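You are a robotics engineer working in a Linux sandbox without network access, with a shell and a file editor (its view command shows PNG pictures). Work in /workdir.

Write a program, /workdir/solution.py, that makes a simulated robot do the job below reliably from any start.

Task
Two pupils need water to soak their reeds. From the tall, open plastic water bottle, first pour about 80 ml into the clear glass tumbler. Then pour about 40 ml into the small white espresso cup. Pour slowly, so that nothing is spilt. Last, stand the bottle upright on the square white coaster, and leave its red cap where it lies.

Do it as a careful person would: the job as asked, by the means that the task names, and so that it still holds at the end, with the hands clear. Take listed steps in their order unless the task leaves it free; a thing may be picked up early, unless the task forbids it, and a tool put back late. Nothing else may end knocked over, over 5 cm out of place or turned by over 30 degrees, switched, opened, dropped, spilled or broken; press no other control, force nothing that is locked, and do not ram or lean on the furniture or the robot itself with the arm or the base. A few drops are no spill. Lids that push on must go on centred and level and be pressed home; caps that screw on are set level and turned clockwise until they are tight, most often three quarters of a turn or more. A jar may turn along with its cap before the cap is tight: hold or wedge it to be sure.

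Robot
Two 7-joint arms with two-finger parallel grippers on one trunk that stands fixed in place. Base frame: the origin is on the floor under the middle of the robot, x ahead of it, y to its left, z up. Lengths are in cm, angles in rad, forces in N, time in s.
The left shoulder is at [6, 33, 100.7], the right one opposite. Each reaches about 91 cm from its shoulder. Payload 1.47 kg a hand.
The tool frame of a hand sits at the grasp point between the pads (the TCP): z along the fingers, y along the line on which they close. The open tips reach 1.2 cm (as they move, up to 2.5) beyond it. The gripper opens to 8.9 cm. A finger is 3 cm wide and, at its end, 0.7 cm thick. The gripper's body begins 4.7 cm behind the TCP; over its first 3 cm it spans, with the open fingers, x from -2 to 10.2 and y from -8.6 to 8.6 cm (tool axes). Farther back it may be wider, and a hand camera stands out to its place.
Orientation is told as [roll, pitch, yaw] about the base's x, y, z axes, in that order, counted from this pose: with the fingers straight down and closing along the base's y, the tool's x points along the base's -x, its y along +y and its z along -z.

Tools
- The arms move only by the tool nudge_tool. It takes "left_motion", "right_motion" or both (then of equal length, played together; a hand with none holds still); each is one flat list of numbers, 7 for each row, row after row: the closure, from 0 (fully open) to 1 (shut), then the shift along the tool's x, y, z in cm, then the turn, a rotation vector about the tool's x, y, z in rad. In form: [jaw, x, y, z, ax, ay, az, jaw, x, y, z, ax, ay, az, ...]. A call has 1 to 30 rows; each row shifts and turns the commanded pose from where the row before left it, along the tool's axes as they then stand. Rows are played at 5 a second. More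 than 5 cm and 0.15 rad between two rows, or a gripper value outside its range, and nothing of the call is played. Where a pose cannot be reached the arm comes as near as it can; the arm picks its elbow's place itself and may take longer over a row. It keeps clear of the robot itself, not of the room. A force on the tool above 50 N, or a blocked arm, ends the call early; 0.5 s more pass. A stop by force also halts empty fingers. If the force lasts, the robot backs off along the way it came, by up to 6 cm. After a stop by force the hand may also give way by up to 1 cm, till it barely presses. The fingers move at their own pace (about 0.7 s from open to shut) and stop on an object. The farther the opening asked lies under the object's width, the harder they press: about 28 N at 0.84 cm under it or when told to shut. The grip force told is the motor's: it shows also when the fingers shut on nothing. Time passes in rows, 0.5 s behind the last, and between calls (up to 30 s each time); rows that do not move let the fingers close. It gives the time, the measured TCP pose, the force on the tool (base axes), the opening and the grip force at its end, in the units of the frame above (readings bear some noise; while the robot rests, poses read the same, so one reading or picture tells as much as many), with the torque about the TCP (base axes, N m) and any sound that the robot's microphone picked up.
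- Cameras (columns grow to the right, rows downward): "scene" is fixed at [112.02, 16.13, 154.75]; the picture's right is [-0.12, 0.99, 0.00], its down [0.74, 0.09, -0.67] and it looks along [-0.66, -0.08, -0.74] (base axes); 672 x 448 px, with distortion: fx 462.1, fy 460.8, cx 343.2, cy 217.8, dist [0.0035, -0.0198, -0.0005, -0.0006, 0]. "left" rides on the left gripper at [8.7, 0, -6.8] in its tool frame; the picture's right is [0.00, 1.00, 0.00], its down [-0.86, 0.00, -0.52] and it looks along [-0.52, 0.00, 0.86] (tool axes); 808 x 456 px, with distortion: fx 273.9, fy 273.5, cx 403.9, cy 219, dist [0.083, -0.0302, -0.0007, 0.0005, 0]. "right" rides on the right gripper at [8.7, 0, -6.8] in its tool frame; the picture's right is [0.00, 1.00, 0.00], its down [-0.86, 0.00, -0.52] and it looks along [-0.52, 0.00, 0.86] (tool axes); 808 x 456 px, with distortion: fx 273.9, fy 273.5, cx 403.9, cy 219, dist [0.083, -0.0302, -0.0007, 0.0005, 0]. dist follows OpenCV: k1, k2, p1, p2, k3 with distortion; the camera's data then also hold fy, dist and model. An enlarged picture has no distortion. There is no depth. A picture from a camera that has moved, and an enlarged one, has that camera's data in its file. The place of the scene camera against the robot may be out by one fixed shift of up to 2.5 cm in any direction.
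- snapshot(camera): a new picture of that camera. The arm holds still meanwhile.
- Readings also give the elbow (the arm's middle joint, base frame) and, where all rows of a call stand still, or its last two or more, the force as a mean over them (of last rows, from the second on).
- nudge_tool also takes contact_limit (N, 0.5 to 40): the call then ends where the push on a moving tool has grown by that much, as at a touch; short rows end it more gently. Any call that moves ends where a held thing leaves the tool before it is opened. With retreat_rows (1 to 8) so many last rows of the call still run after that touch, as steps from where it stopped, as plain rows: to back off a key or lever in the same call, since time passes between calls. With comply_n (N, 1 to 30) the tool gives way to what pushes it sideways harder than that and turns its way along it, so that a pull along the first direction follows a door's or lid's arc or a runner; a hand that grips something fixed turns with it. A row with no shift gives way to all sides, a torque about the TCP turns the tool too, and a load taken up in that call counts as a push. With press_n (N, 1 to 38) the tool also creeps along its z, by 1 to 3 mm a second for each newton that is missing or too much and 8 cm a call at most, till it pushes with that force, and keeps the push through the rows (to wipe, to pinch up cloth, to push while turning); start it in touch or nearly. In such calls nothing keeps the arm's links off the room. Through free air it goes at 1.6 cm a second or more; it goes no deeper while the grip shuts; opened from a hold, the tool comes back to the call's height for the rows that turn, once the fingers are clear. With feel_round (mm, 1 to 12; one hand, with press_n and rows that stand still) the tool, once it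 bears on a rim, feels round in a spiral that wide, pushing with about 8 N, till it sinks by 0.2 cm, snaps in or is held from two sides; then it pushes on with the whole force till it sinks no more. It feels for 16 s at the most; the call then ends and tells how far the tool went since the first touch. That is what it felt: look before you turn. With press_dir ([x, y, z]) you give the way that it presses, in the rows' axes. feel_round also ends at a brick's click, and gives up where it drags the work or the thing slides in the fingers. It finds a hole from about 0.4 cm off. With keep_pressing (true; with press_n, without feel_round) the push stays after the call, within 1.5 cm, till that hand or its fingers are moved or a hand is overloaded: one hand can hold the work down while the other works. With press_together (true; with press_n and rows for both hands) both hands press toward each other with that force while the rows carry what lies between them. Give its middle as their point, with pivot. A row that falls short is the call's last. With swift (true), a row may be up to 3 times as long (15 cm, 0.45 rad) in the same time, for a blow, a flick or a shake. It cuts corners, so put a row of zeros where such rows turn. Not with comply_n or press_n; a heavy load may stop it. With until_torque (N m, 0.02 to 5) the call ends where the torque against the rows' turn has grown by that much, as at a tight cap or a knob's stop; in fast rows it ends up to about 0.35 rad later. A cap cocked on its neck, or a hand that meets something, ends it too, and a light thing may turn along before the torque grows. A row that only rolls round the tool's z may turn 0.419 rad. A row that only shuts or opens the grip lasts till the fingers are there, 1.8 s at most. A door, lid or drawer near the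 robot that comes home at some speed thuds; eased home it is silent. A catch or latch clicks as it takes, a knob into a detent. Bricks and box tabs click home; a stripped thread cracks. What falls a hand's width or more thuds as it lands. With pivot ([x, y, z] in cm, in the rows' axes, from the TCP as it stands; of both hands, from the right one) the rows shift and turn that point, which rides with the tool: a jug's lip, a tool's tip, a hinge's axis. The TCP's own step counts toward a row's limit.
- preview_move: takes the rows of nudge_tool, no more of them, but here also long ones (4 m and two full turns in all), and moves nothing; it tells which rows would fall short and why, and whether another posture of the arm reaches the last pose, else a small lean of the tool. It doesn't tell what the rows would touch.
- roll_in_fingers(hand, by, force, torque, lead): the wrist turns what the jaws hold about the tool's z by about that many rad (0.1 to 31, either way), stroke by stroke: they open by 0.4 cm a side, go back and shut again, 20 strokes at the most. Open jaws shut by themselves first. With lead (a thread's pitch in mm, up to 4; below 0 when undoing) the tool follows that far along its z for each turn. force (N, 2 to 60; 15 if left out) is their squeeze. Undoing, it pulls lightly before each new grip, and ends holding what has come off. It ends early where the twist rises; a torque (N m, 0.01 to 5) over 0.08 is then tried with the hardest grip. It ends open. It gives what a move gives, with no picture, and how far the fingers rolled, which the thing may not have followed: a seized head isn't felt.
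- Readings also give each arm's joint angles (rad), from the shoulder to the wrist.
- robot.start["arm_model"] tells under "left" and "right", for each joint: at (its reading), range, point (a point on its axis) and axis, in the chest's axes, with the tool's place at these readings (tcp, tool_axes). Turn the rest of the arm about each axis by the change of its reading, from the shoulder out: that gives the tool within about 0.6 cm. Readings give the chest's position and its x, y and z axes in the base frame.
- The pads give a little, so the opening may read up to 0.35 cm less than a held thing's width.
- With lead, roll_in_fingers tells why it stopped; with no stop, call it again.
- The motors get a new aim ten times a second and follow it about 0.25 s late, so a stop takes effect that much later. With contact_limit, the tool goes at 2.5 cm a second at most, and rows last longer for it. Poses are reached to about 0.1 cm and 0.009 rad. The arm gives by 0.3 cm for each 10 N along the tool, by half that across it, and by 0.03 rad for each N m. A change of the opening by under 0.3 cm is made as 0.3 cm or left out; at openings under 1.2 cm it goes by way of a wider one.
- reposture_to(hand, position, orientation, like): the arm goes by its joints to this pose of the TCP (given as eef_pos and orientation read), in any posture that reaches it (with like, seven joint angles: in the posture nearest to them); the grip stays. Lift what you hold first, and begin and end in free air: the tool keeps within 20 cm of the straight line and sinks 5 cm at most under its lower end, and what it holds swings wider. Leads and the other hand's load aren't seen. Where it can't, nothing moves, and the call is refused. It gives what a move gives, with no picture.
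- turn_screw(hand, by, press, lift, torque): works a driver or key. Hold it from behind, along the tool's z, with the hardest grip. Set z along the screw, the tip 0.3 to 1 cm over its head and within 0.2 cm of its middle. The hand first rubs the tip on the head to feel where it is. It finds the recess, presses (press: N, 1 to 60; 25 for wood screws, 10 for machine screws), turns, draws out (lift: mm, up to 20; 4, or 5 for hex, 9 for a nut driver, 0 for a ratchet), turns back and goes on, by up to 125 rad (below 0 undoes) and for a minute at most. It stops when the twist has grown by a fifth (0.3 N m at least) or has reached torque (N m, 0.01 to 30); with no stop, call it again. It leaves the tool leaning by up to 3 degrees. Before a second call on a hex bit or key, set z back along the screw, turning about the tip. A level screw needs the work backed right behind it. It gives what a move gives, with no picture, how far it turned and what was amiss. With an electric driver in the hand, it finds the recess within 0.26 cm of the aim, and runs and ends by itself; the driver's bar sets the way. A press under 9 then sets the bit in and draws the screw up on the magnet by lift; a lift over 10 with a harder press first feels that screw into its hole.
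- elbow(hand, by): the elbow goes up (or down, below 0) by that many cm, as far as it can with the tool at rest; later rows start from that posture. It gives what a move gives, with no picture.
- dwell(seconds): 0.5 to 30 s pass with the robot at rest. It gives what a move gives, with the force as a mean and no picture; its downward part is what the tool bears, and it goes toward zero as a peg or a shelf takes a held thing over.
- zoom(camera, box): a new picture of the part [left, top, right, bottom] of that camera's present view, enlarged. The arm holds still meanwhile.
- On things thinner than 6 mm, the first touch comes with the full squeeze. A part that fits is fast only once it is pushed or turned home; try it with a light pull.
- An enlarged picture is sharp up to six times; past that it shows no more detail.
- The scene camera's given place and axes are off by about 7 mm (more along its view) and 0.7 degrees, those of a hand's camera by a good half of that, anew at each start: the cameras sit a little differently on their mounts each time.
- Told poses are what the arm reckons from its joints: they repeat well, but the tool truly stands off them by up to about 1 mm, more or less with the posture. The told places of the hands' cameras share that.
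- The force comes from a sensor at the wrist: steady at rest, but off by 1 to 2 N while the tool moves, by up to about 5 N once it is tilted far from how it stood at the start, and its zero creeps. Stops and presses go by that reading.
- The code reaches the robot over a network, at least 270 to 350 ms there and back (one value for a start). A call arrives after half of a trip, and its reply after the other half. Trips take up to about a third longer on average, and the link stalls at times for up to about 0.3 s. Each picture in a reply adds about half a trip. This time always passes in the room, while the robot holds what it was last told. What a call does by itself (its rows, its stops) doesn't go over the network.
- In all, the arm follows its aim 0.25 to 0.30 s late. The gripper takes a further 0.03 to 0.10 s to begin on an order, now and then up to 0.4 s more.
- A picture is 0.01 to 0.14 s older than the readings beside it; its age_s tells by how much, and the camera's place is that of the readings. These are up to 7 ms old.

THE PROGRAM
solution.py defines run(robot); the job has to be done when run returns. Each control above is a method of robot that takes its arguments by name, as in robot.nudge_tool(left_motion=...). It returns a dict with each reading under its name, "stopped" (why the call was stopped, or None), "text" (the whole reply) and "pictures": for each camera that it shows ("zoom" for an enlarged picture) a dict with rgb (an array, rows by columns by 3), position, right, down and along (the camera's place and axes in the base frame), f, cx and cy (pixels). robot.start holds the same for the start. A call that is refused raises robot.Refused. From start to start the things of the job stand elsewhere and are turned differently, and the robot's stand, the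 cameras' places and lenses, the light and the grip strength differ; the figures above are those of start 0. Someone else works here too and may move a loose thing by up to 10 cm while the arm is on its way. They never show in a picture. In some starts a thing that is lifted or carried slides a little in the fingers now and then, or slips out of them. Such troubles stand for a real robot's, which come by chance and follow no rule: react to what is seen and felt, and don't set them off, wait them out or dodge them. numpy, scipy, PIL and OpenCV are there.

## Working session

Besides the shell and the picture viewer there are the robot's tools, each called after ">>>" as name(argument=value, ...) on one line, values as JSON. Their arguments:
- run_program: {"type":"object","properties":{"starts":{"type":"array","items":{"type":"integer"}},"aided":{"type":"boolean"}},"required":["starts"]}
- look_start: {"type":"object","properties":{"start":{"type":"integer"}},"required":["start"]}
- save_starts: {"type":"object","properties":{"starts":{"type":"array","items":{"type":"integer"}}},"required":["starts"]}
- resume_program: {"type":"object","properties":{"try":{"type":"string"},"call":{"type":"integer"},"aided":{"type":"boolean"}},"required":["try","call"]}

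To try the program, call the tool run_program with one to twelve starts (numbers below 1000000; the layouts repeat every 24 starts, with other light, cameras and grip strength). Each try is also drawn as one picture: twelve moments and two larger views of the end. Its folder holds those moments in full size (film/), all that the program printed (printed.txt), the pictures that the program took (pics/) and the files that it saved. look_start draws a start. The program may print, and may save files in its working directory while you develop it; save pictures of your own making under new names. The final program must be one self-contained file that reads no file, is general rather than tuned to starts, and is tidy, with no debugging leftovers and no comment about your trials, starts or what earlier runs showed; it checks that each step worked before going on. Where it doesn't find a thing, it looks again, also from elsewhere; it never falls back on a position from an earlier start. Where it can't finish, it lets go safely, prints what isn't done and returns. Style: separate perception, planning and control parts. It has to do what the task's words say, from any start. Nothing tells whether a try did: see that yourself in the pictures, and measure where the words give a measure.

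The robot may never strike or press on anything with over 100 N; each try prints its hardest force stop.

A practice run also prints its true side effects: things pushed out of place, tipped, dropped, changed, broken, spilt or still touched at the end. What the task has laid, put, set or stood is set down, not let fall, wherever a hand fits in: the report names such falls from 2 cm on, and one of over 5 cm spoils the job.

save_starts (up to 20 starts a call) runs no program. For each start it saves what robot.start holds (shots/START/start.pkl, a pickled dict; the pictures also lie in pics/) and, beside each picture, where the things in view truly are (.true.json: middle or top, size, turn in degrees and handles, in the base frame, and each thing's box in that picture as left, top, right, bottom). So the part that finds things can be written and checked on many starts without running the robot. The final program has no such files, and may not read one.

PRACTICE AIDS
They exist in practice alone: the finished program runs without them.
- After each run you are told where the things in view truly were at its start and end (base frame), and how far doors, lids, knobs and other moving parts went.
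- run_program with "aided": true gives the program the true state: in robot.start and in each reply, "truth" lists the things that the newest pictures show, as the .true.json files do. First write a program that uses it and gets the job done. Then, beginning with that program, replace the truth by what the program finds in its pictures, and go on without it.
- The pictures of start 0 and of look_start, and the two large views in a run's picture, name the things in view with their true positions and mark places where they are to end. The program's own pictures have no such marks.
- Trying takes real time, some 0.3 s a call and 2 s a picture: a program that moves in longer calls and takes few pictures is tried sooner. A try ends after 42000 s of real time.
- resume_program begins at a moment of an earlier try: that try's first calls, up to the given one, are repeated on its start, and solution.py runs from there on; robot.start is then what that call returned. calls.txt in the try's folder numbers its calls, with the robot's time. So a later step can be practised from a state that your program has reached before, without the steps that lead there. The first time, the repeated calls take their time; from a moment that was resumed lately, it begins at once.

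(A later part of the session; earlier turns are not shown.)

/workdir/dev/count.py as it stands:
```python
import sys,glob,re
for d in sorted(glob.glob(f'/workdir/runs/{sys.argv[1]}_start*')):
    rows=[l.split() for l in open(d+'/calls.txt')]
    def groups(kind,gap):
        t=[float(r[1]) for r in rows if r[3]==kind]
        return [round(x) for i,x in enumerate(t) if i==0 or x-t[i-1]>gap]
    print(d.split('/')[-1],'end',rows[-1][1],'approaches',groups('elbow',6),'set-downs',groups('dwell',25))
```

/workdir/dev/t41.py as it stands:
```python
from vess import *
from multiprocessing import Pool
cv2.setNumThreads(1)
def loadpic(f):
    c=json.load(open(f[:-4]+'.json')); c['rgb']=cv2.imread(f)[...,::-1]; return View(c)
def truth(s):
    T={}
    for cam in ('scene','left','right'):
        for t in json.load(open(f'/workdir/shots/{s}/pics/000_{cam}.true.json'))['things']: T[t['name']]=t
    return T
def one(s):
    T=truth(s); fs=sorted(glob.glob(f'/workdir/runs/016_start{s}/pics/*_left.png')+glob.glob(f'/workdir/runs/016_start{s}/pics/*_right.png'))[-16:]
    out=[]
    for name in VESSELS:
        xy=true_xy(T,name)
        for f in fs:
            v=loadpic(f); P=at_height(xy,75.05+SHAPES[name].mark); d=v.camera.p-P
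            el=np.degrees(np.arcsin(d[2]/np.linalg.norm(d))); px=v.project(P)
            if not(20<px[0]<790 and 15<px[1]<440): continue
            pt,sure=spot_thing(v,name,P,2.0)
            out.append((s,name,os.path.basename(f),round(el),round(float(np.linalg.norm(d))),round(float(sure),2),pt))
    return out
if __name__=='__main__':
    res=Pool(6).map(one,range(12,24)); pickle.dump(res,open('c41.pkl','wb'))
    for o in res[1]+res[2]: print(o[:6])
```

View /workdir/dev/d1.png

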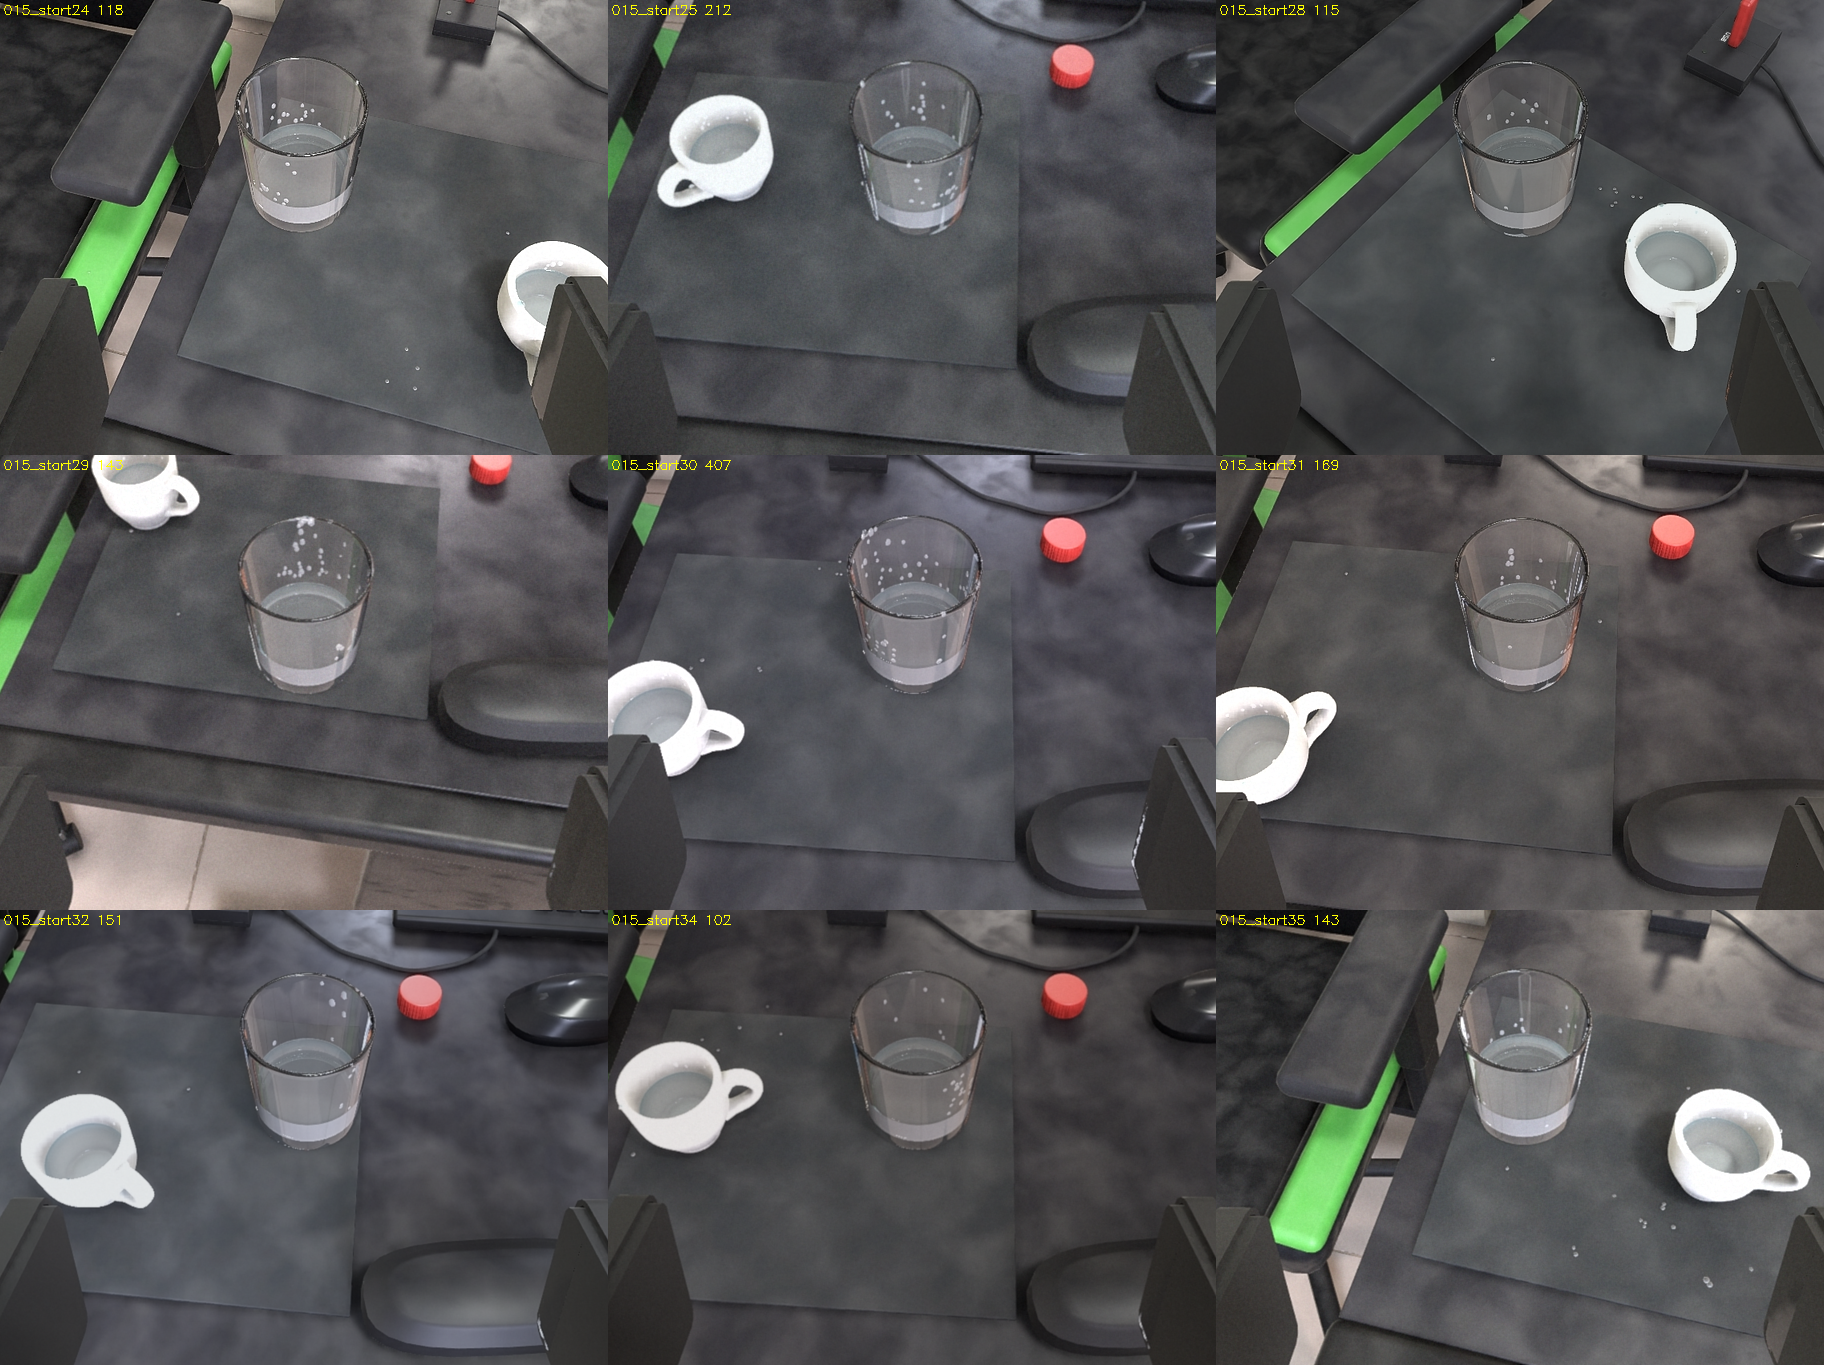

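```bash
cd /workdir && cmp solution.py dev/final_v2.py && grep -nE "truth|open\(|pickle|imwrite" solution.py; python -c "
import random
ks=list(range(24)); random.shuffle(ks)
s=[24*random.randrange(100,41000)+k for k in ks]
print(s[:12],[x%24 for x in s[:12]]);print(s[12:],[x%24 for x in s[12:]])"
```

```text
[153051, 381343, 550723, 815141, 369303, 711694, 29212, 361010, 881568, 253814, 87298, 45131] [3, 7, 19, 5, 15, 22, 4, 2, 0, 14, 10, 11]
[806849, 961028, 902598, 60177, 473442, 359833, 950581, 504328, 221397, 272148, 322151, 972632] [17, 20, 6, 9, 18, 1, 13, 16, 21, 12, 23, 8]
```

>>> run_program(starts=[153051,381343,550723,815141,369303,711694,29212,361010,881568,253814,87298,45131], aided=false)

```text
start 153051: the program ran to its end; ended at 276 s after 114 calls; force stops 0; side effects: none; picture: runs/020_start153051/film.png
truly, at the start (base frame, cm): water bottle middle [64.4, -1.1, 85.6], turned 7.0 degrees; tumbler middle [81.5, 20.4, 79.9], turned -57.0 degrees; espresso cup middle [70.2, 16.5, 78.1], turned -45.0 degrees; coaster middle [50.2, -2.8, 75.1], turned 57.0 degrees; cork phone stand middle [57.3, -12.7, 81.6], turned 60.0 degrees; glasses case middle [59.0, 7.4, 76.8], turned 53.0 degrees
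truly, at the end (base frame, cm): water bottle middle [50.2, -3.0, 85.9], turned 6.0 degrees; tumbler middle [81.5, 20.4, 79.9], turned -57.0 degrees; espresso cup middle [70.2, 16.5, 78.1], turned -45.0 degrees; coaster middle [50.2, -2.8, 75.1], turned 57.0 degrees; glasses case middle [59.0, 7.4, 76.8], turned 53.0 degrees; cork phone stand middle [57.3, -12.7, 81.6], turned 60.0 degrees; computer mouse middle [70.0, -14.1, 76.8], turned 145.0 degrees; bottle cap middle [78.5, -6.4, 75.8], turned 45.0 degrees
truly, parts that move: black laptop print key slides from 0 (shut) to 2 (open) mm: -0 at the start, -0 to -0 on the way, -0 at the end; black laptop backup key slides from 0 (shut) to 2 (open) mm: -0 at the start, -0 to -0 on the way, -0 at the end; black laptop power button slides from 0 (shut) to 2 (open) mm: -0 at the start, -0 to -0 on the way, -0 at the end; black laptop send key slides from 0 (shut) to 2 (open) mm: -0 at the start, -0 to -0 on the way, -0 at the end; black laptop end key slides from 0 (shut) to 2 (open) mm: -0 at the start, -0 to -0 on the way, -0 at the end; black laptop right key slides from 0 (shut) to 2 (open) mm: -0 at the start, -0 to -0 on the way, -0 at the end; black laptop delete key slides from 0 (shut) to 2 (open) mm: -0 at the start, -0 to -0 on the way, -0 at the end; gaming chair left armrest slides from 0 (shut) to 70 (open) mm: -0 at the start, -0 to -0 on the way, -0 at the end
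Done: 80 ml into the tumbler (78 ml poured).
Done: 40 ml into the cup (41 ml poured).
Done: the bottle stood on the coaster.

start 381343: the program ran to its end; ended at 331 s after 133 calls; force stops 0; side effects: none; picture: runs/020_start381343/film.png
truly, at the start (base frame, cm): water bottle middle [79.8, -1.5, 85.6], turned -27.0 degrees; tumbler middle [85.0, 9.3, 79.9], turned -34.0 degrees; espresso cup middle [87.7, 26.1, 78.1], turned -92.0 degrees; coaster middle [57.3, -2.8, 75.1], turned 57.0 degrees; glasses case middle [66.1, 7.4, 76.8], turned 53.0 degrees; cork phone stand middle [64.3, -12.7, 81.6], turned 60.0 degrees
truly, at the end (base frame, cm): water bottle middle [57.3, -3.0, 85.9], turned -61.0 degrees; tumbler middle [85.0, 9.3, 79.9], turned -34.0 degrees; espresso cup middle [87.7, 26.1, 78.1], turned -92.0 degrees; coaster middle [57.3, -2.8, 75.1], turned 57.0 degrees; glasses case middle [66.1, 7.4, 76.8], turned 53.0 degrees; cork phone stand middle [64.3, -12.7, 81.6], turned 60.0 degrees; computer mouse middle [77.1, -14.2, 76.8], turned 145.0 degrees; bottle cap middle [85.6, -6.4, 75.8], turned 45.0 degrees
truly, parts that move: black laptop end key slides from 0 (shut) to 2 (open) mm: -0 at the start, -0 to -0 on the way, -0 at the end; black laptop send key slides from 0 (shut) to 2 (open) mm: -0 at the start, -0 to -0 on the way, -0 at the end; black laptop backup key slides from 0 (shut) to 2 (open) mm: -0 at the start, -0 to -0 on the way, -0 at the end; black laptop print key slides from 0 (shut) to 2 (open) mm: -0 at the start, -0 to -0 on the way, -0 at the end; black laptop right key slides from 0 (shut) to 2 (open) mm: -0 at the start, -0 to -0 on the way, -0 at the end; black laptop power button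 slides from 0 (shut) to 2 (open) mm: -0 at the start, -0 to -0 on the way, -0 at the end; black laptop down key slides from 0 (shut) to 2 (open) mm: -0 at the start, -0 to -0 on the way, -0 at the end; gaming chair left armrest slides from 0 (shut) to 70 (open) mm: -0 at the start, -0 to -0 on the way, -0 at the end
Done: 80 ml into the tumbler (83 ml poured).
Done: 40 ml into the cup (48 ml poured).
Done: the bottle stood on the coaster.

start 550723: the program ran to its end; ended at 268 s after 114 calls; force stops 0; side effects: none; picture: runs/020_start550723/film.png
truly, at the start (base frame, cm): water bottle middle [69.2, -3.8, 85.6], turned 148.0 degrees; tumbler middle [77.5, 12.7, 79.9], turned -160.0 degrees; espresso cup middle [86.6, 21.8, 78.1], turned 5.0 degrees; coaster middle [53.7, -6.4, 75.1], turned 57.0 degrees; glasses case middle [62.6, 3.9, 76.8], turned 53.0 degrees
truly, at the end (base frame, cm): water bottle middle [53.6, -6.4, 85.9], turned 154.0 degrees; tumbler middle [77.5, 12.7, 79.9], turned -160.0 degrees; espresso cup middle [86.6, 21.8, 78.1], turned 5.0 degrees; coaster middle [53.7, -6.4, 75.1], turned 57.0 degrees; cork phone stand middle [60.8, -16.3, 81.6], turned 60.0 degrees; glasses case middle [62.6, 3.9, 76.8], turned 53.0 degrees; computer mouse middle [73.5, -17.7, 76.8], turned 145.0 degrees
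truly, parts that move: black laptop print key slides from 0 (shut) to 2 (open) mm: -0 at the start, -0 to -0 on the way, -0 at the end; black laptop end key slides from 0 (shut) to 2 (open) mm: -0 at the start, -0 to -0 on the way, -0 at the end; black laptop send key slides from 0 (shut) to 2 (open) mm: -0 at the start, -0 to -0 on the way, -0 at the end; black laptop backup key slides from 0 (shut) to 2 (open) mm: -0 at the start, -0 to -0 on the way, -0 at the end; black laptop power button slides from 0 (shut) to 2 (open) mm: -0 at the start, -0 to -0 on the way, -0 at the end; black laptop right key slides from 0 (shut) to 2 (open) mm: -0 at the start, -0 to -0 on the way, -0 at the end; gaming chair left armrest slides from 0 (shut) to 70 (open) mm: -0 at the start, -0 to -0 on the way, -0 at the end
Done: 80 ml into the tumbler (79 ml poured).
Done: 40 ml into the cup (41 ml poured).
Done: the bottle stood on the coaster.

start 815141: the program ran to its end; ended at 276 s after 113 calls; force stops 0; side effects: none; picture: runs/020_start815141/film.png
truly, at the start (base frame, cm): water bottle middle [66.0, -3.3, 85.6], turned -21.0 degrees; tumbler middle [72.7, 17.4, 79.9], turned 77.0 degrees; espresso cup middle [90.2, 19.4, 78.1], turned -153.0 degrees; coaster middle [50.2, -2.8, 75.1], turned 57.0 degrees; cork phone stand middle [57.3, -12.7, 81.6], turned 60.0 degrees; glasses case middle [59.0, 7.4, 76.8], turned 53.0 degrees
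truly, at the end (base frame, cm): water bottle middle [50.2, -3.0, 85.9], turned 5.0 degrees; tumbler middle [72.7, 17.4, 79.9], turned 77.0 degrees; espresso cup middle [90.2, 19.4, 78.1], turned -153.0 degrees; coaster middle [50.2, -2.8, 75.1], turned 57.0 degrees; cork phone stand middle [57.3, -12.7, 81.6], turned 60.0 degrees; glasses case middle [59.0, 7.4, 76.8], turned 53.0 degrees; computer mouse middle [70.0, -14.2, 76.8], turned 145.0 degrees
truly, parts that move: black laptop print key slides from 0 (shut) to 2 (open) mm: -0 at the start, -0 to -0 on the way, -0 at the end; black laptop backup key slides from 0 (shut) to 2 (open) mm: -0 at the start, -0 to -0 on the way, -0 at the end; black laptop power button slides from 0 (shut) to 2 (open) mm: -0 at the start, -0 to -0 on the way, -0 at the end; black laptop send key slides from 0 (shut) to 2 (open) mm: -0 at the start, -0 to -0 on the way, -0 at the end; black laptop end key slides from 0 (shut) to 2 (open) mm: -0 at the start, -0 to -0 on the way, -0 at the end; black laptop right key slides from 0 (shut) to 2 (open) mm: -0 at the start, -0 to -0 on the way, -0 at the end; black laptop delete key slides from 0 (shut) to 2 (open) mm: -0 at the start, -0 to -0 on the way, -0 at the end; gaming chair left armrest slides from 0 (shut) to 70 (open) mm: -0 at the start, -0 to -0 on the way, -0 at the end
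Done: 80 ml into the tumbler (75 ml poured).
Done: 40 ml into the cup (38 ml poured).
Done: the bottle stood on the coaster.

start 369303: the program ran to its end; ended at 276 s after 114 calls; force stops 0; side effects: none; picture: runs/020_start369303/film.png
truly, at the start (base frame, cm): water bottle middle [68.2, -2.1, 85.6], turned 72.0 degrees; tumbler middle [76.2, 6.0, 79.9], turned 39.0 degrees; espresso cup middle [77.8, 19.1, 78.1], turned 111.0 degrees; coaster middle [50.2, -2.8, 75.1], turned 57.0 degrees; cork phone stand middle [57.3, -12.7, 81.6], turned 60.0 degrees
truly, at the end (base frame, cm): water bottle middle [50.1, -2.9, 85.9], turned 87.0 degrees; tumbler middle [76.2, 6.0, 79.9], turned 39.0 degrees; espresso cup middle [77.8, 19.1, 78.1], turned 111.0 degrees; coaster middle [50.2, -2.8, 75.1], turned 57.0 degrees; cork phone stand middle [57.3, -12.7, 81.6], turned 60.0 degrees; glasses case middle [59.0, 7.4, 76.8], turned 53.0 degrees; computer mouse middle [70.0, -14.1, 76.8], turned 145.0 degrees
truly, parts that move: black laptop print key slides from 0 (shut) to 2 (open) mm: -0 at the start, -0 to -0 on the way, -0 at the end; black laptop backup key slides from 0 (shut) to 2 (open) mm: -0 at the start, -0 to -0 on the way, -0 at the end; black laptop power button slides from 0 (shut) to 2 (open) mm: -0 at the start, -0 to -0 on the way, -0 at the end; black laptop send key slides from 0 (shut) to 2 (open) mm: -0 at the start, -0 to -0 on the way, -0 at the end; black laptop end key slides from 0 (shut) to 2 (open) mm: -0 at the start, -0 to -0 on the way, -0 at the end; black laptop right key slides from 0 (shut) to 2 (open) mm: -0 at the start, -0 to -0 on the way, -0 at the end; black laptop delete key slides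 from 0 (shut) to 2 (open) mm: -0 at the start, -0 to -0 on the way, -0 at the end; black laptop down key slides from 0 (shut) to 2 (open) mm: -0 at the start, -0 to -0 on the way, -0 at the end
Done: 80 ml into the tumbler (77 ml poured).
Done: 40 ml into the cup (37 ml poured).
Done: the bottle stood on the coaster.

start 711694: the program ran to its end; ended at 269 s after 111 calls; force stops 0; side effects: none; picture: runs/020_start711694/film.png
truly, at the start (base frame, cm): water bottle middle [72.5, -0.9, 85.6], turned 158.0 degrees; tumbler middle [89.7, 14.2, 79.9], turned -145.0 degrees; espresso cup middle [79.5, 7.0, 78.1], turned -78.0 degrees; coaster middle [50.2, -2.8, 75.1], turned 57.0 degrees; cork phone stand middle [57.3, -12.7, 81.6], turned 60.0 degrees
truly, at the end (base frame, cm): water bottle middle [50.0, -2.9, 85.9], turned 172.0 degrees; tumbler middle [89.7, 14.2, 79.9], turned -145.0 degrees; espresso cup middle [79.5, 7.0, 78.1], turned -78.0 degrees; coaster middle [50.2, -2.8, 75.1], turned 57.0 degrees; cork phone stand middle [57.3, -12.7, 81.6], turned 60.0 degrees; glasses case middle [59.0, 7.4, 76.8], turned 53.0 degrees; computer mouse middle [70.0, -14.2, 76.8], turned 145.0 degrees
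truly, parts that move: black laptop print key slides from 0 (shut) to 2 (open) mm: -0 at the start, -0 to -0 on the way, -0 at the end; black laptop backup key slides from 0 (shut) to 2 (open) mm: -0 at the start, -0 to -0 on the way, -0 at the end; black laptop power button slides from 0 (shut) to 2 (open) mm: -0 at the start, -0 to -0 on the way, -0 at the end; black laptop send key slides from 0 (shut) to 2 (open) mm: -0 at the start, -0 to -0 on the way, -0 at the end; black laptop end key slides from 0 (shut) to 2 (open) mm: -0 at the start, -0 to -0 on the way, -0 at the end; black laptop right key slides from 0 (shut) to 2 (open) mm: -0 at the start, -0 to -0 on the way, -0 at the end; black laptop delete key slides from 0 (shut) to 2 (open) mm: -0 at the start, -0 to -0 on the way, -0 at the end; gaming chair left armrest slides from 0 (shut) to 70 (open) mm: -0 at the start, -0 to -0 on the way, -0 at the end
Done: 80 ml into the tumbler (74 ml poured).
Done: 40 ml into the cup (39 ml poured).
Done: the bottle stood on the coaster.

start 29212: the program ran to its end; ended at 265 s after 110 calls; force stops 0; side effects: none; picture: runs/020_start29212/film.png
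truly, at the start (base frame, cm): water bottle middle [69.9, 1.8, 85.6], turned 135.0 degrees; tumbler middle [90.9, 20.3, 79.9], turned 132.0 degrees; espresso cup middle [81.1, 12.5, 78.1], turned 169.0 degrees; coaster middle [47.4, -4.1, 75.1], turned -45.0 degrees; cork phone stand middle [60.8, -9.2, 81.6], turned 60.0 degrees; glasses case middle [62.6, 10.9, 76.8], turned 53.0 degrees
truly, at the end (base frame, cm): water bottle middle [47.4, -4.3, 85.9], turned 150.0 degrees; tumbler middle [90.9, 20.3, 79.9], turned 132.0 degrees; espresso cup middle [81.1, 12.5, 78.1], turned 169.0 degrees; coaster middle [47.4, -4.1, 75.1], turned -45.0 degrees; cork phone stand middle [60.8, -9.2, 81.6], turned 60.0 degrees; glasses case middle [62.6, 10.9, 76.8], turned 53.0 degrees; computer mouse middle [73.5, -10.6, 76.8], turned 145.0 degrees
truly, parts that move: black laptop power button slides from 0 (shut) to 2 (open) mm: -0 at the start, -0 to -0 on the way, -0 at the end; black laptop print key slides from 0 (shut) to 2 (open) mm: -0 at the start, -0 to -0 on the way, -0 at the end; black laptop backup key slides from 0 (shut) to 2 (open) mm: -0 at the start, -0 to -0 on the way, -0 at the end; black laptop send key slides from 0 (shut) to 2 (open) mm: -0 at the start, -0 to -0 on the way, -0 at the end; black laptop end key slides from 0 (shut) to 2 (open) mm: -0 at the start, -0 to -0 on the way, -0 at the end; black laptop right key slides from 0 (shut) to 2 (open) mm: -0 at the start, -0 to -0 on the way, -0 at the end; gaming chair left armrest slides from 0 (shut) to 70 (open) mm: -0 at the start, -0 to -0 on the way, -0 at the end; black laptop down key slides from 0 (shut) to 2 (open) mm: -0 at the start, -0 to -0 on the way, -0 at the end
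Done: 80 ml into the tumbler (74 ml poured).
Done: 40 ml into the cup (42 ml poured).
Done: the bottle stood on the coaster.

start 361010: the program ran to its end; ended at 269 s after 112 calls; force stops 0; side effects: none; picture: runs/020_start361010/film.png
truly, at the start (base frame, cm): water bottle middle [74.6, -1.5, 85.6], turned 18.0 degrees; tumbler middle [85.3, 5.9, 79.9], turned 14.0 degrees; espresso cup middle [85.8, 22.4, 78.1], turned 83.0 degrees; coaster middle [50.1, -8.1, 75.1], turned 51.0 degrees
truly, at the end (base frame, cm): water bottle middle [49.8, -7.9, 85.9], turned 24.0 degrees; tumbler middle [85.3, 5.9, 79.9], turned 14.0 degrees; espresso cup middle [85.8, 22.4, 78.1], turned 83.0 degrees; coaster middle [50.2, -8.2, 75.1], turned 51.0 degrees; cork phone stand middle [64.3, -12.7, 81.6], turned 60.0 degrees; glasses case middle [66.1, 7.4, 76.8], turned 53.0 degrees
truly, parts that move: black laptop end key slides from 0 (shut) to 2 (open) mm: -0 at the start, -0 to -0 on the way, -0 at the end; black laptop send key slides from 0 (shut) to 2 (open) mm: -0 at the start, -0 to -0 on the way, -0 at the end; black laptop backup key slides from 0 (shut) to 2 (open) mm: -0 at the start, -0 to -0 on the way, -0 at the end; black laptop print key slides from 0 (shut) to 2 (open) mm: -0 at the start, -0 to -0 on the way, -0 at the end; black laptop power button slides from 0 (shut) to 2 (open) mm: -0 at the start, -0 to -0 on the way, -0 at the end; black laptop right key slides from 0 (shut) to 2 (open) mm: -0 at the start, -0 to -0 on the way, -0 at the end; black laptop down key slides from 0 (shut) to 2 (open) mm: -0 at the start, -0 to -0 on the way, -0 at the end; gaming chair left armrest slides from 0 (shut) to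 70 (open) mm: -0 at the start, -0 to -0 on the way, -0 at the end
Done: 80 ml into the tumbler (78 ml poured).
Done: 40 ml into the cup (43 ml poured).
Done: the bottle stood on the coaster.

start 881568: the program ran to its end; ended at 275 s after 112 calls; force stops 0; side effects: none; picture: runs/020_start881568/film.png
truly, at the start (base frame, cm): water bottle middle [64.2, 3.0, 85.6], turned 117.0 degrees; tumbler middle [85.3, 23.5, 79.9], turned 139.0 degrees; espresso cup middle [68.3, 16.8, 78.1], turned 133.0 degrees; coaster middle [46.7, 0.7, 75.1], turned 57.0 degrees; cork phone stand middle [53.7, -9.2, 81.6], turned 60.0 degrees; glasses case middle [55.5, 10.9, 76.8], turned 53.0 degrees; computer mouse middle [66.5, -10.6, 76.8], turned 145.0 degrees
truly, at the end (base frame, cm): water bottle middle [46.8, 0.7, 85.9], turned 130.0 degrees; tumbler middle [85.3, 23.5, 79.9], turned 139.0 degrees; espresso cup middle [68.3, 16.8, 78.1], turned 133.0 degrees; coaster middle [46.7, 0.7, 75.1], turned 57.0 degrees; cork phone stand middle [53.7, -9.2, 81.6], turned 60.0 degrees; glasses case middle [55.5, 10.9, 76.8], turned 53.0 degrees; computer mouse middle [66.5, -10.6, 76.8], turned 145.0 degrees
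truly, parts that move: black laptop print key slides from 0 (shut) to 2 (open) mm: -0 at the start, -0 to -0 on the way, -0 at the end; black laptop backup key slides from 0 (shut) to 2 (open) mm: -0 at the start, -0 to -0 on the way, -0 at the end; black laptop power button slides from 0 (shut) to 2 (open) mm: -0 at the start, -0 to -0 on the way, -0 at the end; black laptop send key slides from 0 (shut) to 2 (open) mm: -0 at the start, -0 to -0 on the way, -0 at the end; black laptop end key slides from 0 (shut) to 2 (open) mm: -0 at the start, -0 to -0 on the way, -0 at the end; black laptop right key slides from 0 (shut) to 2 (open) mm: -0 at the start, -0 to -0 on the way, -0 at the end; black laptop lid turns from 0 (shut) to 130 (open) degrees: 101 at the start, 101 to 101 on the way, 101 at the end; black laptop delete key slides from 0 (shut) to 2 (open) mm: -0 at the start, -0 to -0 on the way, -0 at the end
Done: 80 ml into the tumbler (79 ml poured).
Done: 40 ml into the cup (41 ml poured).
Done: the bottle stood on the coaster.

start 253814: the program ran to its end; ended at 272 s after 114 calls; force stops 0; side effects: none; picture: runs/020_start253814/film.png
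truly, at the start (base frame, cm): water bottle middle [65.8, -1.3, 85.6], turned 169.0 degrees; tumbler middle [81.0, 20.9, 79.9], turned 111.0 degrees; espresso cup middle [91.3, 14.8, 78.1], turned -119.0 degrees; coaster middle [50.2, -2.8, 75.1], turned 57.0 degrees; cork phone stand middle [57.3, -12.7, 81.6], turned 60.0 degrees; glasses case middle [59.0, 7.4, 76.8], turned 53.0 degrees
truly, at the end (base frame, cm): water bottle middle [50.1, -3.0, 85.9], turned -176.0 degrees; tumbler middle [81.0, 20.9, 79.9], turned 111.0 degrees; espresso cup middle [91.3, 14.8, 78.1], turned -119.0 degrees; coaster middle [50.2, -2.8, 75.1], turned 57.0 degrees; cork phone stand middle [57.3, -12.7, 81.6], turned 60.0 degrees; glasses case middle [59.0, 7.4, 76.8], turned 53.0 degrees; computer mouse middle [70.0, -14.2, 76.8], turned 145.0 degrees
truly, parts that move: black laptop print key slides from 0 (shut) to 2 (open) mm: -0 at the start, -0 to -0 on the way, -0 at the end; black laptop backup key slides from 0 (shut) to 2 (open) mm: -0 at the start, -0 to -0 on the way, -0 at the end; black laptop power button slides from 0 (shut) to 2 (open) mm: -0 at the start, -0 to -0 on the way, -0 at the end; black laptop send key slides from 0 (shut) to 2 (open) mm: -0 at the start, -0 to -0 on the way, -0 at the end; black laptop end key slides from 0 (shut) to 2 (open) mm: -0 at the start, -0 to -0 on the way, -0 at the end; black laptop right key slides from 0 (shut) to 2 (open) mm: -0 at the start, -0 to -0 on the way, -0 at the end; black laptop delete key slides from 0 (shut) to 2 (open) mm: -0 at the start, -0 to -0 on the way, -0 at the end; gaming chair left armrest slides from 0 (shut) to 70 (open) mm: -0 at the start, -0 to -0 on the way, -0 at the end
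Done: 80 ml into the tumbler (74 ml poured).
Done: 40 ml into the cup (41 ml poured).
Done: the bottle stood on the coaster.

start 87298: the program ran to its end; ended at 272 s after 111 calls; force stops 0; side effects: none; picture: runs/020_start87298/film.png
truly, at the start (base frame, cm): water bottle middle [63.6, -4.1, 85.6], turned 7.0 degrees; tumbler middle [78.4, 8.7, 79.9], turned -41.0 degrees; espresso cup middle [86.5, 20.4, 78.1], turned -118.0 degrees; coaster middle [50.2, -2.8, 75.1], turned 57.0 degrees; cork phone stand middle [57.3, -12.7, 81.6], turned 60.0 degrees; glasses case middle [59.0, 7.4, 76.8], turned 53.0 degrees
truly, at the end (base frame, cm): water bottle middle [50.1, -3.1, 85.9], turned 33.0 degrees; tumbler middle [78.4, 8.7, 79.9], turned -41.0 degrees; espresso cup middle [86.5, 20.4, 78.1], turned -118.0 degrees; coaster middle [50.2, -2.8, 75.1], turned 57.0 degrees; glasses case middle [59.0, 7.4, 76.8], turned 53.0 degrees; cork phone stand middle [57.3, -12.7, 81.6], turned 60.0 degrees; computer mouse middle [70.0, -14.2, 76.8], turned 145.0 degrees; bottle cap middle [78.5, -6.4, 75.8], turned 45.0 degrees
truly, parts that move: black laptop print key slides from 0 (shut) to 2 (open) mm: -0 at the start, -0 to -0 on the way, -0 at the end; black laptop backup key slides from 0 (shut) to 2 (open) mm: -0 at the start, -0 to -0 on the way, -0 at the end; black laptop power button slides from 0 (shut) to 2 (open) mm: -0 at the start, -0 to -0 on the way, -0 at the end; black laptop send key slides from 0 (shut) to 2 (open) mm: -0 at the start, -0 to -0 on the way, -0 at the end; black laptop end key slides from 0 (shut) to 2 (open) mm: -0 at the start, -0 to -0 on the way, -0 at the end; black laptop right key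 slides from 0 (shut) to 2 (open) mm: -0 at the start, -0 to -0 on the way, -0 at the end; black laptop delete key slides from 0 (shut) to 2 (open) mm: -0 at the start, -0 to -0 on the way, -0 at the end; black laptop down key slides from 0 (shut) to 2 (open) mm: -0 at the start, -0 to -0 on the way, -0 at the end
Done: 80 ml into the tumbler (74 ml poured).
Done: 40 ml into the cup (41 ml poured).
Done: the bottle stood on the coaster.

start 45131: the program ran to its end; ended at 279 s after 113 calls; force stops 0; side effects: none; picture: runs/020_start45131/film.png
truly, at the start (base frame, cm): water bottle middle [69.1, 2.9, 85.6], turned -123.0 degrees; tumbler middle [87.8, 20.8, 79.9], turned 57.0 degrees; espresso cup middle [75.7, 13.1, 78.1], turned -146.0 degrees; coaster middle [47.2, -3.7, 75.1], turned 131.0 degrees; cork phone stand middle [57.3, -12.7, 81.6], turned 60.0 degrees; glasses case middle [59.0, 7.4, 76.8], turned 53.0 degrees
truly, at the end (base frame, cm): water bottle middle [47.1, -3.8, 85.9], turned -116.0 degrees; tumbler middle [87.8, 20.8, 79.9], turned 57.0 degrees; espresso cup middle [75.7, 13.1, 78.1], turned -146.0 degrees; coaster middle [47.2, -3.7, 75.1], turned 131.0 degrees; cork phone stand middle [57.3, -12.7, 81.6], turned 60.0 degrees; glasses case middle [59.0, 7.4, 76.8], turned 53.0 degrees; computer mouse middle [70.0, -14.2, 76.8], turned 145.0 degrees
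truly, parts that move: black laptop print key slides from 0 (shut) to 2 (open) mm: -0 at the start, -0 to -0 on the way, -0 at the end; black laptop backup key slides from 0 (shut) to 2 (open) mm: -0 at the start, -0 to -0 on the way, -0 at the end; black laptop power button slides from 0 (shut) to 2 (open) mm: -0 at the start, -0 to -0 on the way, -0 at the end; black laptop send key slides from 0 (shut) to 2 (open) mm: -0 at the start, -0 to -0 on the way, -0 at the end; black laptop end key slides from 0 (shut) to 2 (open) mm: -0 at the start, -0 to -0 on the way, -0 at the end; black laptop right key slides from 0 (shut) to 2 (open) mm: -0 at the start, -0 to -0 on the way, -0 at the end; black laptop delete key slides from 0 (shut) to 2 (open) mm: -0 at the start, -0 to -0 on the way, -0 at the end; gaming chair left armrest slides from 0 (shut) to 70 (open) mm: -0 at the start, -0 to -0 on the way, -0 at the end
Done: 80 ml into the tumbler (83 ml poured).
Done: 40 ml into the cup (41 ml poured).
Done: the bottle stood on the coaster.
```

```bash
cd /workdir/dev; python count.py 020; cat t42.py; cat off.py; cat vess.py; cat common.py; cut -c1-110 ../runs/020_start381343/calls.txt | sed -n 40,135p; ls ../runs/020_start381343/pics | tr '\n' ' '
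```

```text
020_start153051 end 275.7 approaches [63] set-downs [259]
020_start253814 end 271.5 approaches [61] set-downs [255]
020_start29212 end 264.8 approaches [62] set-downs [248]
020_start361010 end 268.3 approaches [62] set-downs [249]
020_start369303 end 275.3 approaches [62] set-downs [258]
020_start381343 end 330.5 approaches [63] set-downs [314]
020_start45131 end 278.6 approaches [63] set-downs [262]
020_start550723 end 268.2 approaches [63] set-downs [251]
020_start711694 end 268.5 approaches [62] set-downs [251]
020_start815141 end 275.6 approaches [62] set-downs [259]
020_start87298 end 272.1 approaches [64] set-downs [255]
020_start881568 end 274.2 approaches [63] set-downs [257]
from t41 import *
res=pickle.load(open('c41.pkl','rb'))
def go(a):
    s,name=a
    T=truth(s); xy=true_xy(T,name)
    best=None
    for f in sorted(glob.glob(f'/workdir/runs/016_start{s}/pics/*_left.json')):
        c=json.load(open(f)); d=np.array(c['position'])-at_height(xy,75.05+SHAPES[name].mark)
        if np.linalg.norm(d)<16.5 and d[2]/np.linalg.norm(d)>0.88: best=f
    v=loadpic(best[:-5]+'.png'); pt,sure=spot_thing(v,name,at_height(xy,75.05+SHAPES[name].mark),2.0)
    rs,zs,M,P=rz_map(v,name,pt[:2],75.05); pk=peaks(rs,zs,M)
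    im=v.rgb.astype(np.uint8)[...,::-1].copy()
    if name=='tumbler': im=np.uint8(255*(im/255.)**0.6)
    for (r,z,_),c in zip(pk,((0,0,255),(0,255,0),(255,0,0))):
        for p in v.project(at_height(P,75.05+z)+circle(r,0,all_round(16))): cv2.circle(im,tuple(np.int32(p.round())),1,c,-1)
    c=np.int32(v.project(at_height(P,75.05+SHAPES[name].mark-1))); im=cv2.copyMakeBorder(im,150,150,150,150,0); w=120 if name=='tumbler' else 85
    im=cv2.resize(im[c[1]+150-w:c[1]+150+w,c[0]+150-w:c[0]+150+w],(340,340),interpolation=cv2.INTER_CUBIC)
    return s,name,os.path.basename(best),round(float(sure),2),np.array(pk).tolist(),im
out=Pool(6).map(go,[(s,n) for n in VESSELS for s in range(12,24)])
for o in out: print(o[:5])
mont([o[5] for o in out[:12]],'m1.png',4,1,[f'{o[0]} {o[2]}' for o in out[:12]])
mont([o[5] for o in out[12:]],'m2.png',4,1,[f'{o[0]} {o[2]}' for o in out[12:]])
from t41 import *
def holds(R,verbose=True):
    """ring fits for all left pictures of an unlogged run"""
    out=[]; gripped=GRIP_ON_BOTTLE.inverse(); scale=squeezed(5.6)
    for f in sorted(glob.glob(f'/workdir/runs/{R}/pics/*.png')):
        n=os.path.basename(f)[:-4]
        if 'left' in n:
            v=loadpic(f); tool=v.told@CAMERA_ON_TOOL.inverse()
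            if v.redness()[:,300:500].sum()<1500: b=None; continue
            b=locate_held_bottle(v,tool@gripped,tool.p,scale)
            if b is None: continue
            held=tool.inverse()@b; r=GRIP_ON_BOTTLE@held
            ring=(held@RING_ON_BOTTLE).p
            out.append((n,tool,held))
            if verbose: print(n,'z %.1f'%tool.p[2],'tilt %.1f'%(np.arccos(min(1,b.R[2,2]))/DEG),'shift',r.apply(GRIP_HEIGHT*UP)-GRIP_HEIGHT*UP,'turn',turn_vector(r.R)/DEG,'ring',np.array2string(ring,precision=3))
        elif 'zoom' in n and out and b is not None:
            v=loadpic(f); b=Pose(b.p,b.R); ring=(b@RING_ON_BOTTLE).p; Rr=righting(b.R[:,2])@b.R; b2=Pose(ring-RING_HEIGHT*UP,Rr)
            l=water_level(v,b2,scale)
            if verbose: print('     ',n,'level',l and round(volume_at_level(l),1))
    return out
if __name__=='__main__':
    for R in sys.argv[1:]: print(R); holds(R)
from common import *
def rz_map(v,name,xy,z0):
    """edge strength for circles (r,z) on the vessel axis, seen through its mouth"""
    top=z0+SHAPES[name].top; P=at_height(xy,z0+SHAPES[name].mark); P=confirm_thing(v,name,P) if confirm_thing(v,name,P) is not None else P
    rin={'cup':2.5,'tumbler':3.6}[name]
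    rs=np.arange(1.0,rin+0.15,0.01); zs=np.arange(0.3,SHAPES[name].top-1,0.02); A=all_round(120)
    img=np.log(cv2.GaussianBlur(v.rgb,(0,0),0.8)+20); out=[]; eye=v.camera.p
    for z in zs:
        pts=at_height(P,z0+z)+circle(rs[:,None],0,A)
        s=v.sample(img,pts); g=np.linalg.norm(ndimage.gaussian_filter1d(s,1.5,axis=0,order=1),axis=-1)/0.01
        hit=pts+(eye-pts)*((top-z0-z)/(eye[2]-z0-z))
        vis=(np.linalg.norm(hit[...,:2]-P[:2],axis=-1)<rin)&(v.sample(v.clear,pts)>0.99)
        out.append((g/(g+1.5)*vis).sum(1)/np.maximum(vis.sum(1),50))
    return rs,zs,np.array(out),P
def peaks(rs,zs,M,n=3):
    idx=np.argwhere(M==ndimage.maximum_filter(M,(21,15))); idx=sorted(idx,key=lambda i:-M[tuple(i)])[:n]
    return [(round(rs[j],2),round(zs[i],2),round(float(M[i,j]),2)) for i,j in idx]
if __name__=='__main__':
  ims=[];lab=[]
  for R,n,name in (('008_start4',79,'tumbler'),('008_start4',81,'tumbler'),('008_start4',87,'tumbler'),('008_start4',158,'tumbler'),('008_start4',98,'cup'),('008_start4',104,'cup'),('008_start4',164,'cup'),('007_start4',80,'cup'),('007_start4',74,'tumbler')):
    v,e=lview(R,n); rs,zs,M,P=rz_map(v,name,true_xy(e['true'],name),75.06); pk=peaks(rs,zs,M); print(R,n,name,np.array(pk).tolist())
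    im=v.rgb.astype(np.uint8)[...,::-1].copy()
    for (r,z,_),c in zip(pk,((0,0,255),(0,255,0),(255,0,0))):
        for p in v.project(at_height(P,75.06+z)+circle(r,0,all_round(40))): cv2.circle(im,tuple(np.int32(p.round())),1,c,-1)
    c=np.int32(v.project(at_height(P,79))); x=np.clip(c[0]-230,0,max(0,im.shape[1]-460)); ims.append(im[:,x:x+460]); lab.append(f'{R} {n}')
  mont(ims,'m1.png',3,1.2,lab)
import pickle,time,glob,sys,os,json
exec(''.join(open(f).read() for f in sorted(glob.glob('/workdir/dev/src/*.py'))))
from mont import mont
np.set_printoptions(precision=2,suppress=True,linewidth=170)
def cams(R): return pickle.load(open(f'/workdir/runs/{R}/cams.pkl','rb'))
def pic(R,n):
    c=dict(cams(R)[n]); c['rgb']=cv2.imread(f'/workdir/runs/{R}/my_{n}.png')[...,::-1]; return c
def true_xy(T,name):
    t=T[{'bottle':'water bottle','cup':'espresso cup'}.get(name,name)]
    p=np.array(t['centre'][:2])
    return p-1.2*heading(t['yaw']*DEG)[:2] if name=='cup' else p
def load(R):
    L=pickle.load(open(f'/workdir/runs/{R}/log.pkl','rb')); return [l for l in L if l[0] not in ('plan','gauge')],L
def lview(R,n,calls=None,cam=None,block=True):
    e=(calls or load(R)[0])[n][2]; cam=cam or next(iter(e['cams'])); c=dict(e['cams'][cam]); c['rgb']=cv2.imread(f'/workdir/runs/{R}/my_{n:03d}_{cam}.png')[...,::-1]
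    b=hand_balls(e['opening']) if e['held'] is None else loaded_hand_balls(Pose(*e['held']))
    return View(c,Pose(*e['rmount' if cam=='right' else 'mount']),placed(b,Pose(*e['tool'])) if block else ()),e
40 93.9 s snapshot
41 97.5 s nudge_tool
42 97.9 s snapshot
43 98.7 s zoom
44 102.1 s nudge_tool
45 102.5 s snapshot
46 103.3 s zoom
47 114.2 s nudge_tool
48 114.6 s snapshot
49 118.4 s nudge_tool
50 118.8 s snapshot
51 122.3 s nudge_tool
52 122.7 s snapshot
53 130.1 s nudge_tool
54 134.7 s nudge_tool
55 137.7 s nudge_tool
56 138.1 s snapshot
57 144.7 s nudge_tool
58 145.0 s snapshot
59 145.8 s zoom
60 149.0 s nudge_tool
61 149.4 s snapshot
62 150.1 s zoom
63 157.7 s nudge_tool
64 162.0 s nudge_tool
65 162.4 s snapshot
66 166.3 s nudge_tool
67 166.7 s snapshot
68 170.9 s nudge_tool
69 171.2 s snapshot
70 178.5 s nudge_tool
71 180.1 s nudge_tool
72 183.4 s nudge_tool
73 183.8 s snapshot
74 190.8 s nudge_tool
75 191.1 s snapshot
76 191.9 s zoom
77 195.1 s nudge_tool
78 195.4 s snapshot
79 196.3 s zoom
80 204.2 s nudge_tool
81 208.6 s nudge_tool
82 208.9 s snapshot
83 212.9 s nudge_tool
84 213.2 s snapshot
85 217.4 s nudge_tool
86 217.8 s snapshot
87 224.3 s nudge_tool
88 227.6 s nudge_tool
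89 228.1 s snapshot
90 235.3 s nudge_tool
91 235.7 s snapshot
92 236.4 s zoom
93 239.8 s nudge_tool
94 240.2 s snapshot
95 241.0 s zoom
96 249.0 s nudge_tool
97 253.3 s nudge_tool
98 253.8 s snapshot
99 257.8 s nudge_tool
100 258.1 s snapshot
101 262.5 s nudge_tool
102 262.8 s snapshot
103 269.4 s nudge_tool
104 272.7 s nudge_tool
105 273.2 s snapshot
106 280.2 s nudge_tool
107 280.5 s snapshot
108 281.4 s zoom
109 286.1 s nudge_tool
110 286.5 s snapshot
111 287.2 s zoom
112 291.2 s nudge_tool
113 291.6 s snapshot
114 292.3 s zoom
115 296.1 s nudge_tool
116 296.5 s snapshot
117 297.3 s zoom
118 303.2 s nudge_tool
119 303.5 s snapshot
120 304.3 s snapshot
121 308.2 s nudge_tool
122 308.5 s snapshot
123 309.3 s snapshot
124 311.7 s nudge_tool
125 313.5 s dwell
126 317.7 s nudge_tool
127 319.6 s dwell
128 321.2 s nudge_tool
129 322.6 s nudge_tool
130 323.9 s nudge_tool
131 327.1 s nudge_tool
132 330.1 s nudge_tool
133 330.5 s snapshot
000_left.json 000_left.png 000_right.json 000_right.png 000_scene.json 000_scene.png 007_left.json 007_left.png 009_left.json 009_left.png 013_left.json 013_left.png 015_left.json 015_left.png 016_right.json 016_right.png 022_left.json 022_left.png 024_left.json 024_left.png 027_left.json 027_left.png 029_left.json 029_left.png 032_left.json 032_left.png 034_left.json 034_left.png 037_left.json 037_left.png 049_left.json 049_left.png 051_left.json 051_left.png 054_left.json 054_left.png 055_zoom.json 055_zoom.png 057_left.json 057_left.png 058_zoom.json 058_zoom.png 062_left.json 062_left.png 064_left.json 064_left.png 067_left.json 067_left.png 073_left.json 073_left.png 075_left.json 075_left.png 077_zoom.json 077_zoom.png 079_left.json 079_left.png 080_zoom.json 080_zoom.png 084_left.json 084_left.png 087_left.json 087_left.png 089_left.json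 089_left.png 094_left.json 094_left.png 097_left.json 097_left.png 098_zoom.json 098_zoom.png 100_left.json 100_left.png 101_zoom.json 101_zoom.png 105_left.json 105_left.png 107_left.json 107_left.png 110_left.json 110_left.png 113_left.json 113_left.png 116_left.json 116_left.png 117_zoom.json 117_zoom.png 119_left.json 119_left.png 120_zoom.json 120_zoom.png 124_left.json 124_left.png 126_left.json 126_left.png 129_left.json 129_left.png 132_left.json 132_left.png 135_left.json 135_left.png 136_zoom.json 136_zoom.png 138_left.json 138_left.png 139_zoom.json 139_zoom.png 141_left.json 141_left.png 142_zoom.json 142_zoom.png 145_left.json 145_left.png 146_zoom.json 146_zoom.png 148_right.json 148_right.png 149_left.json 149_left.png 151_right.json 151_right.png 152_left.json 152_left.png 164_left.json 164_left.png 
```

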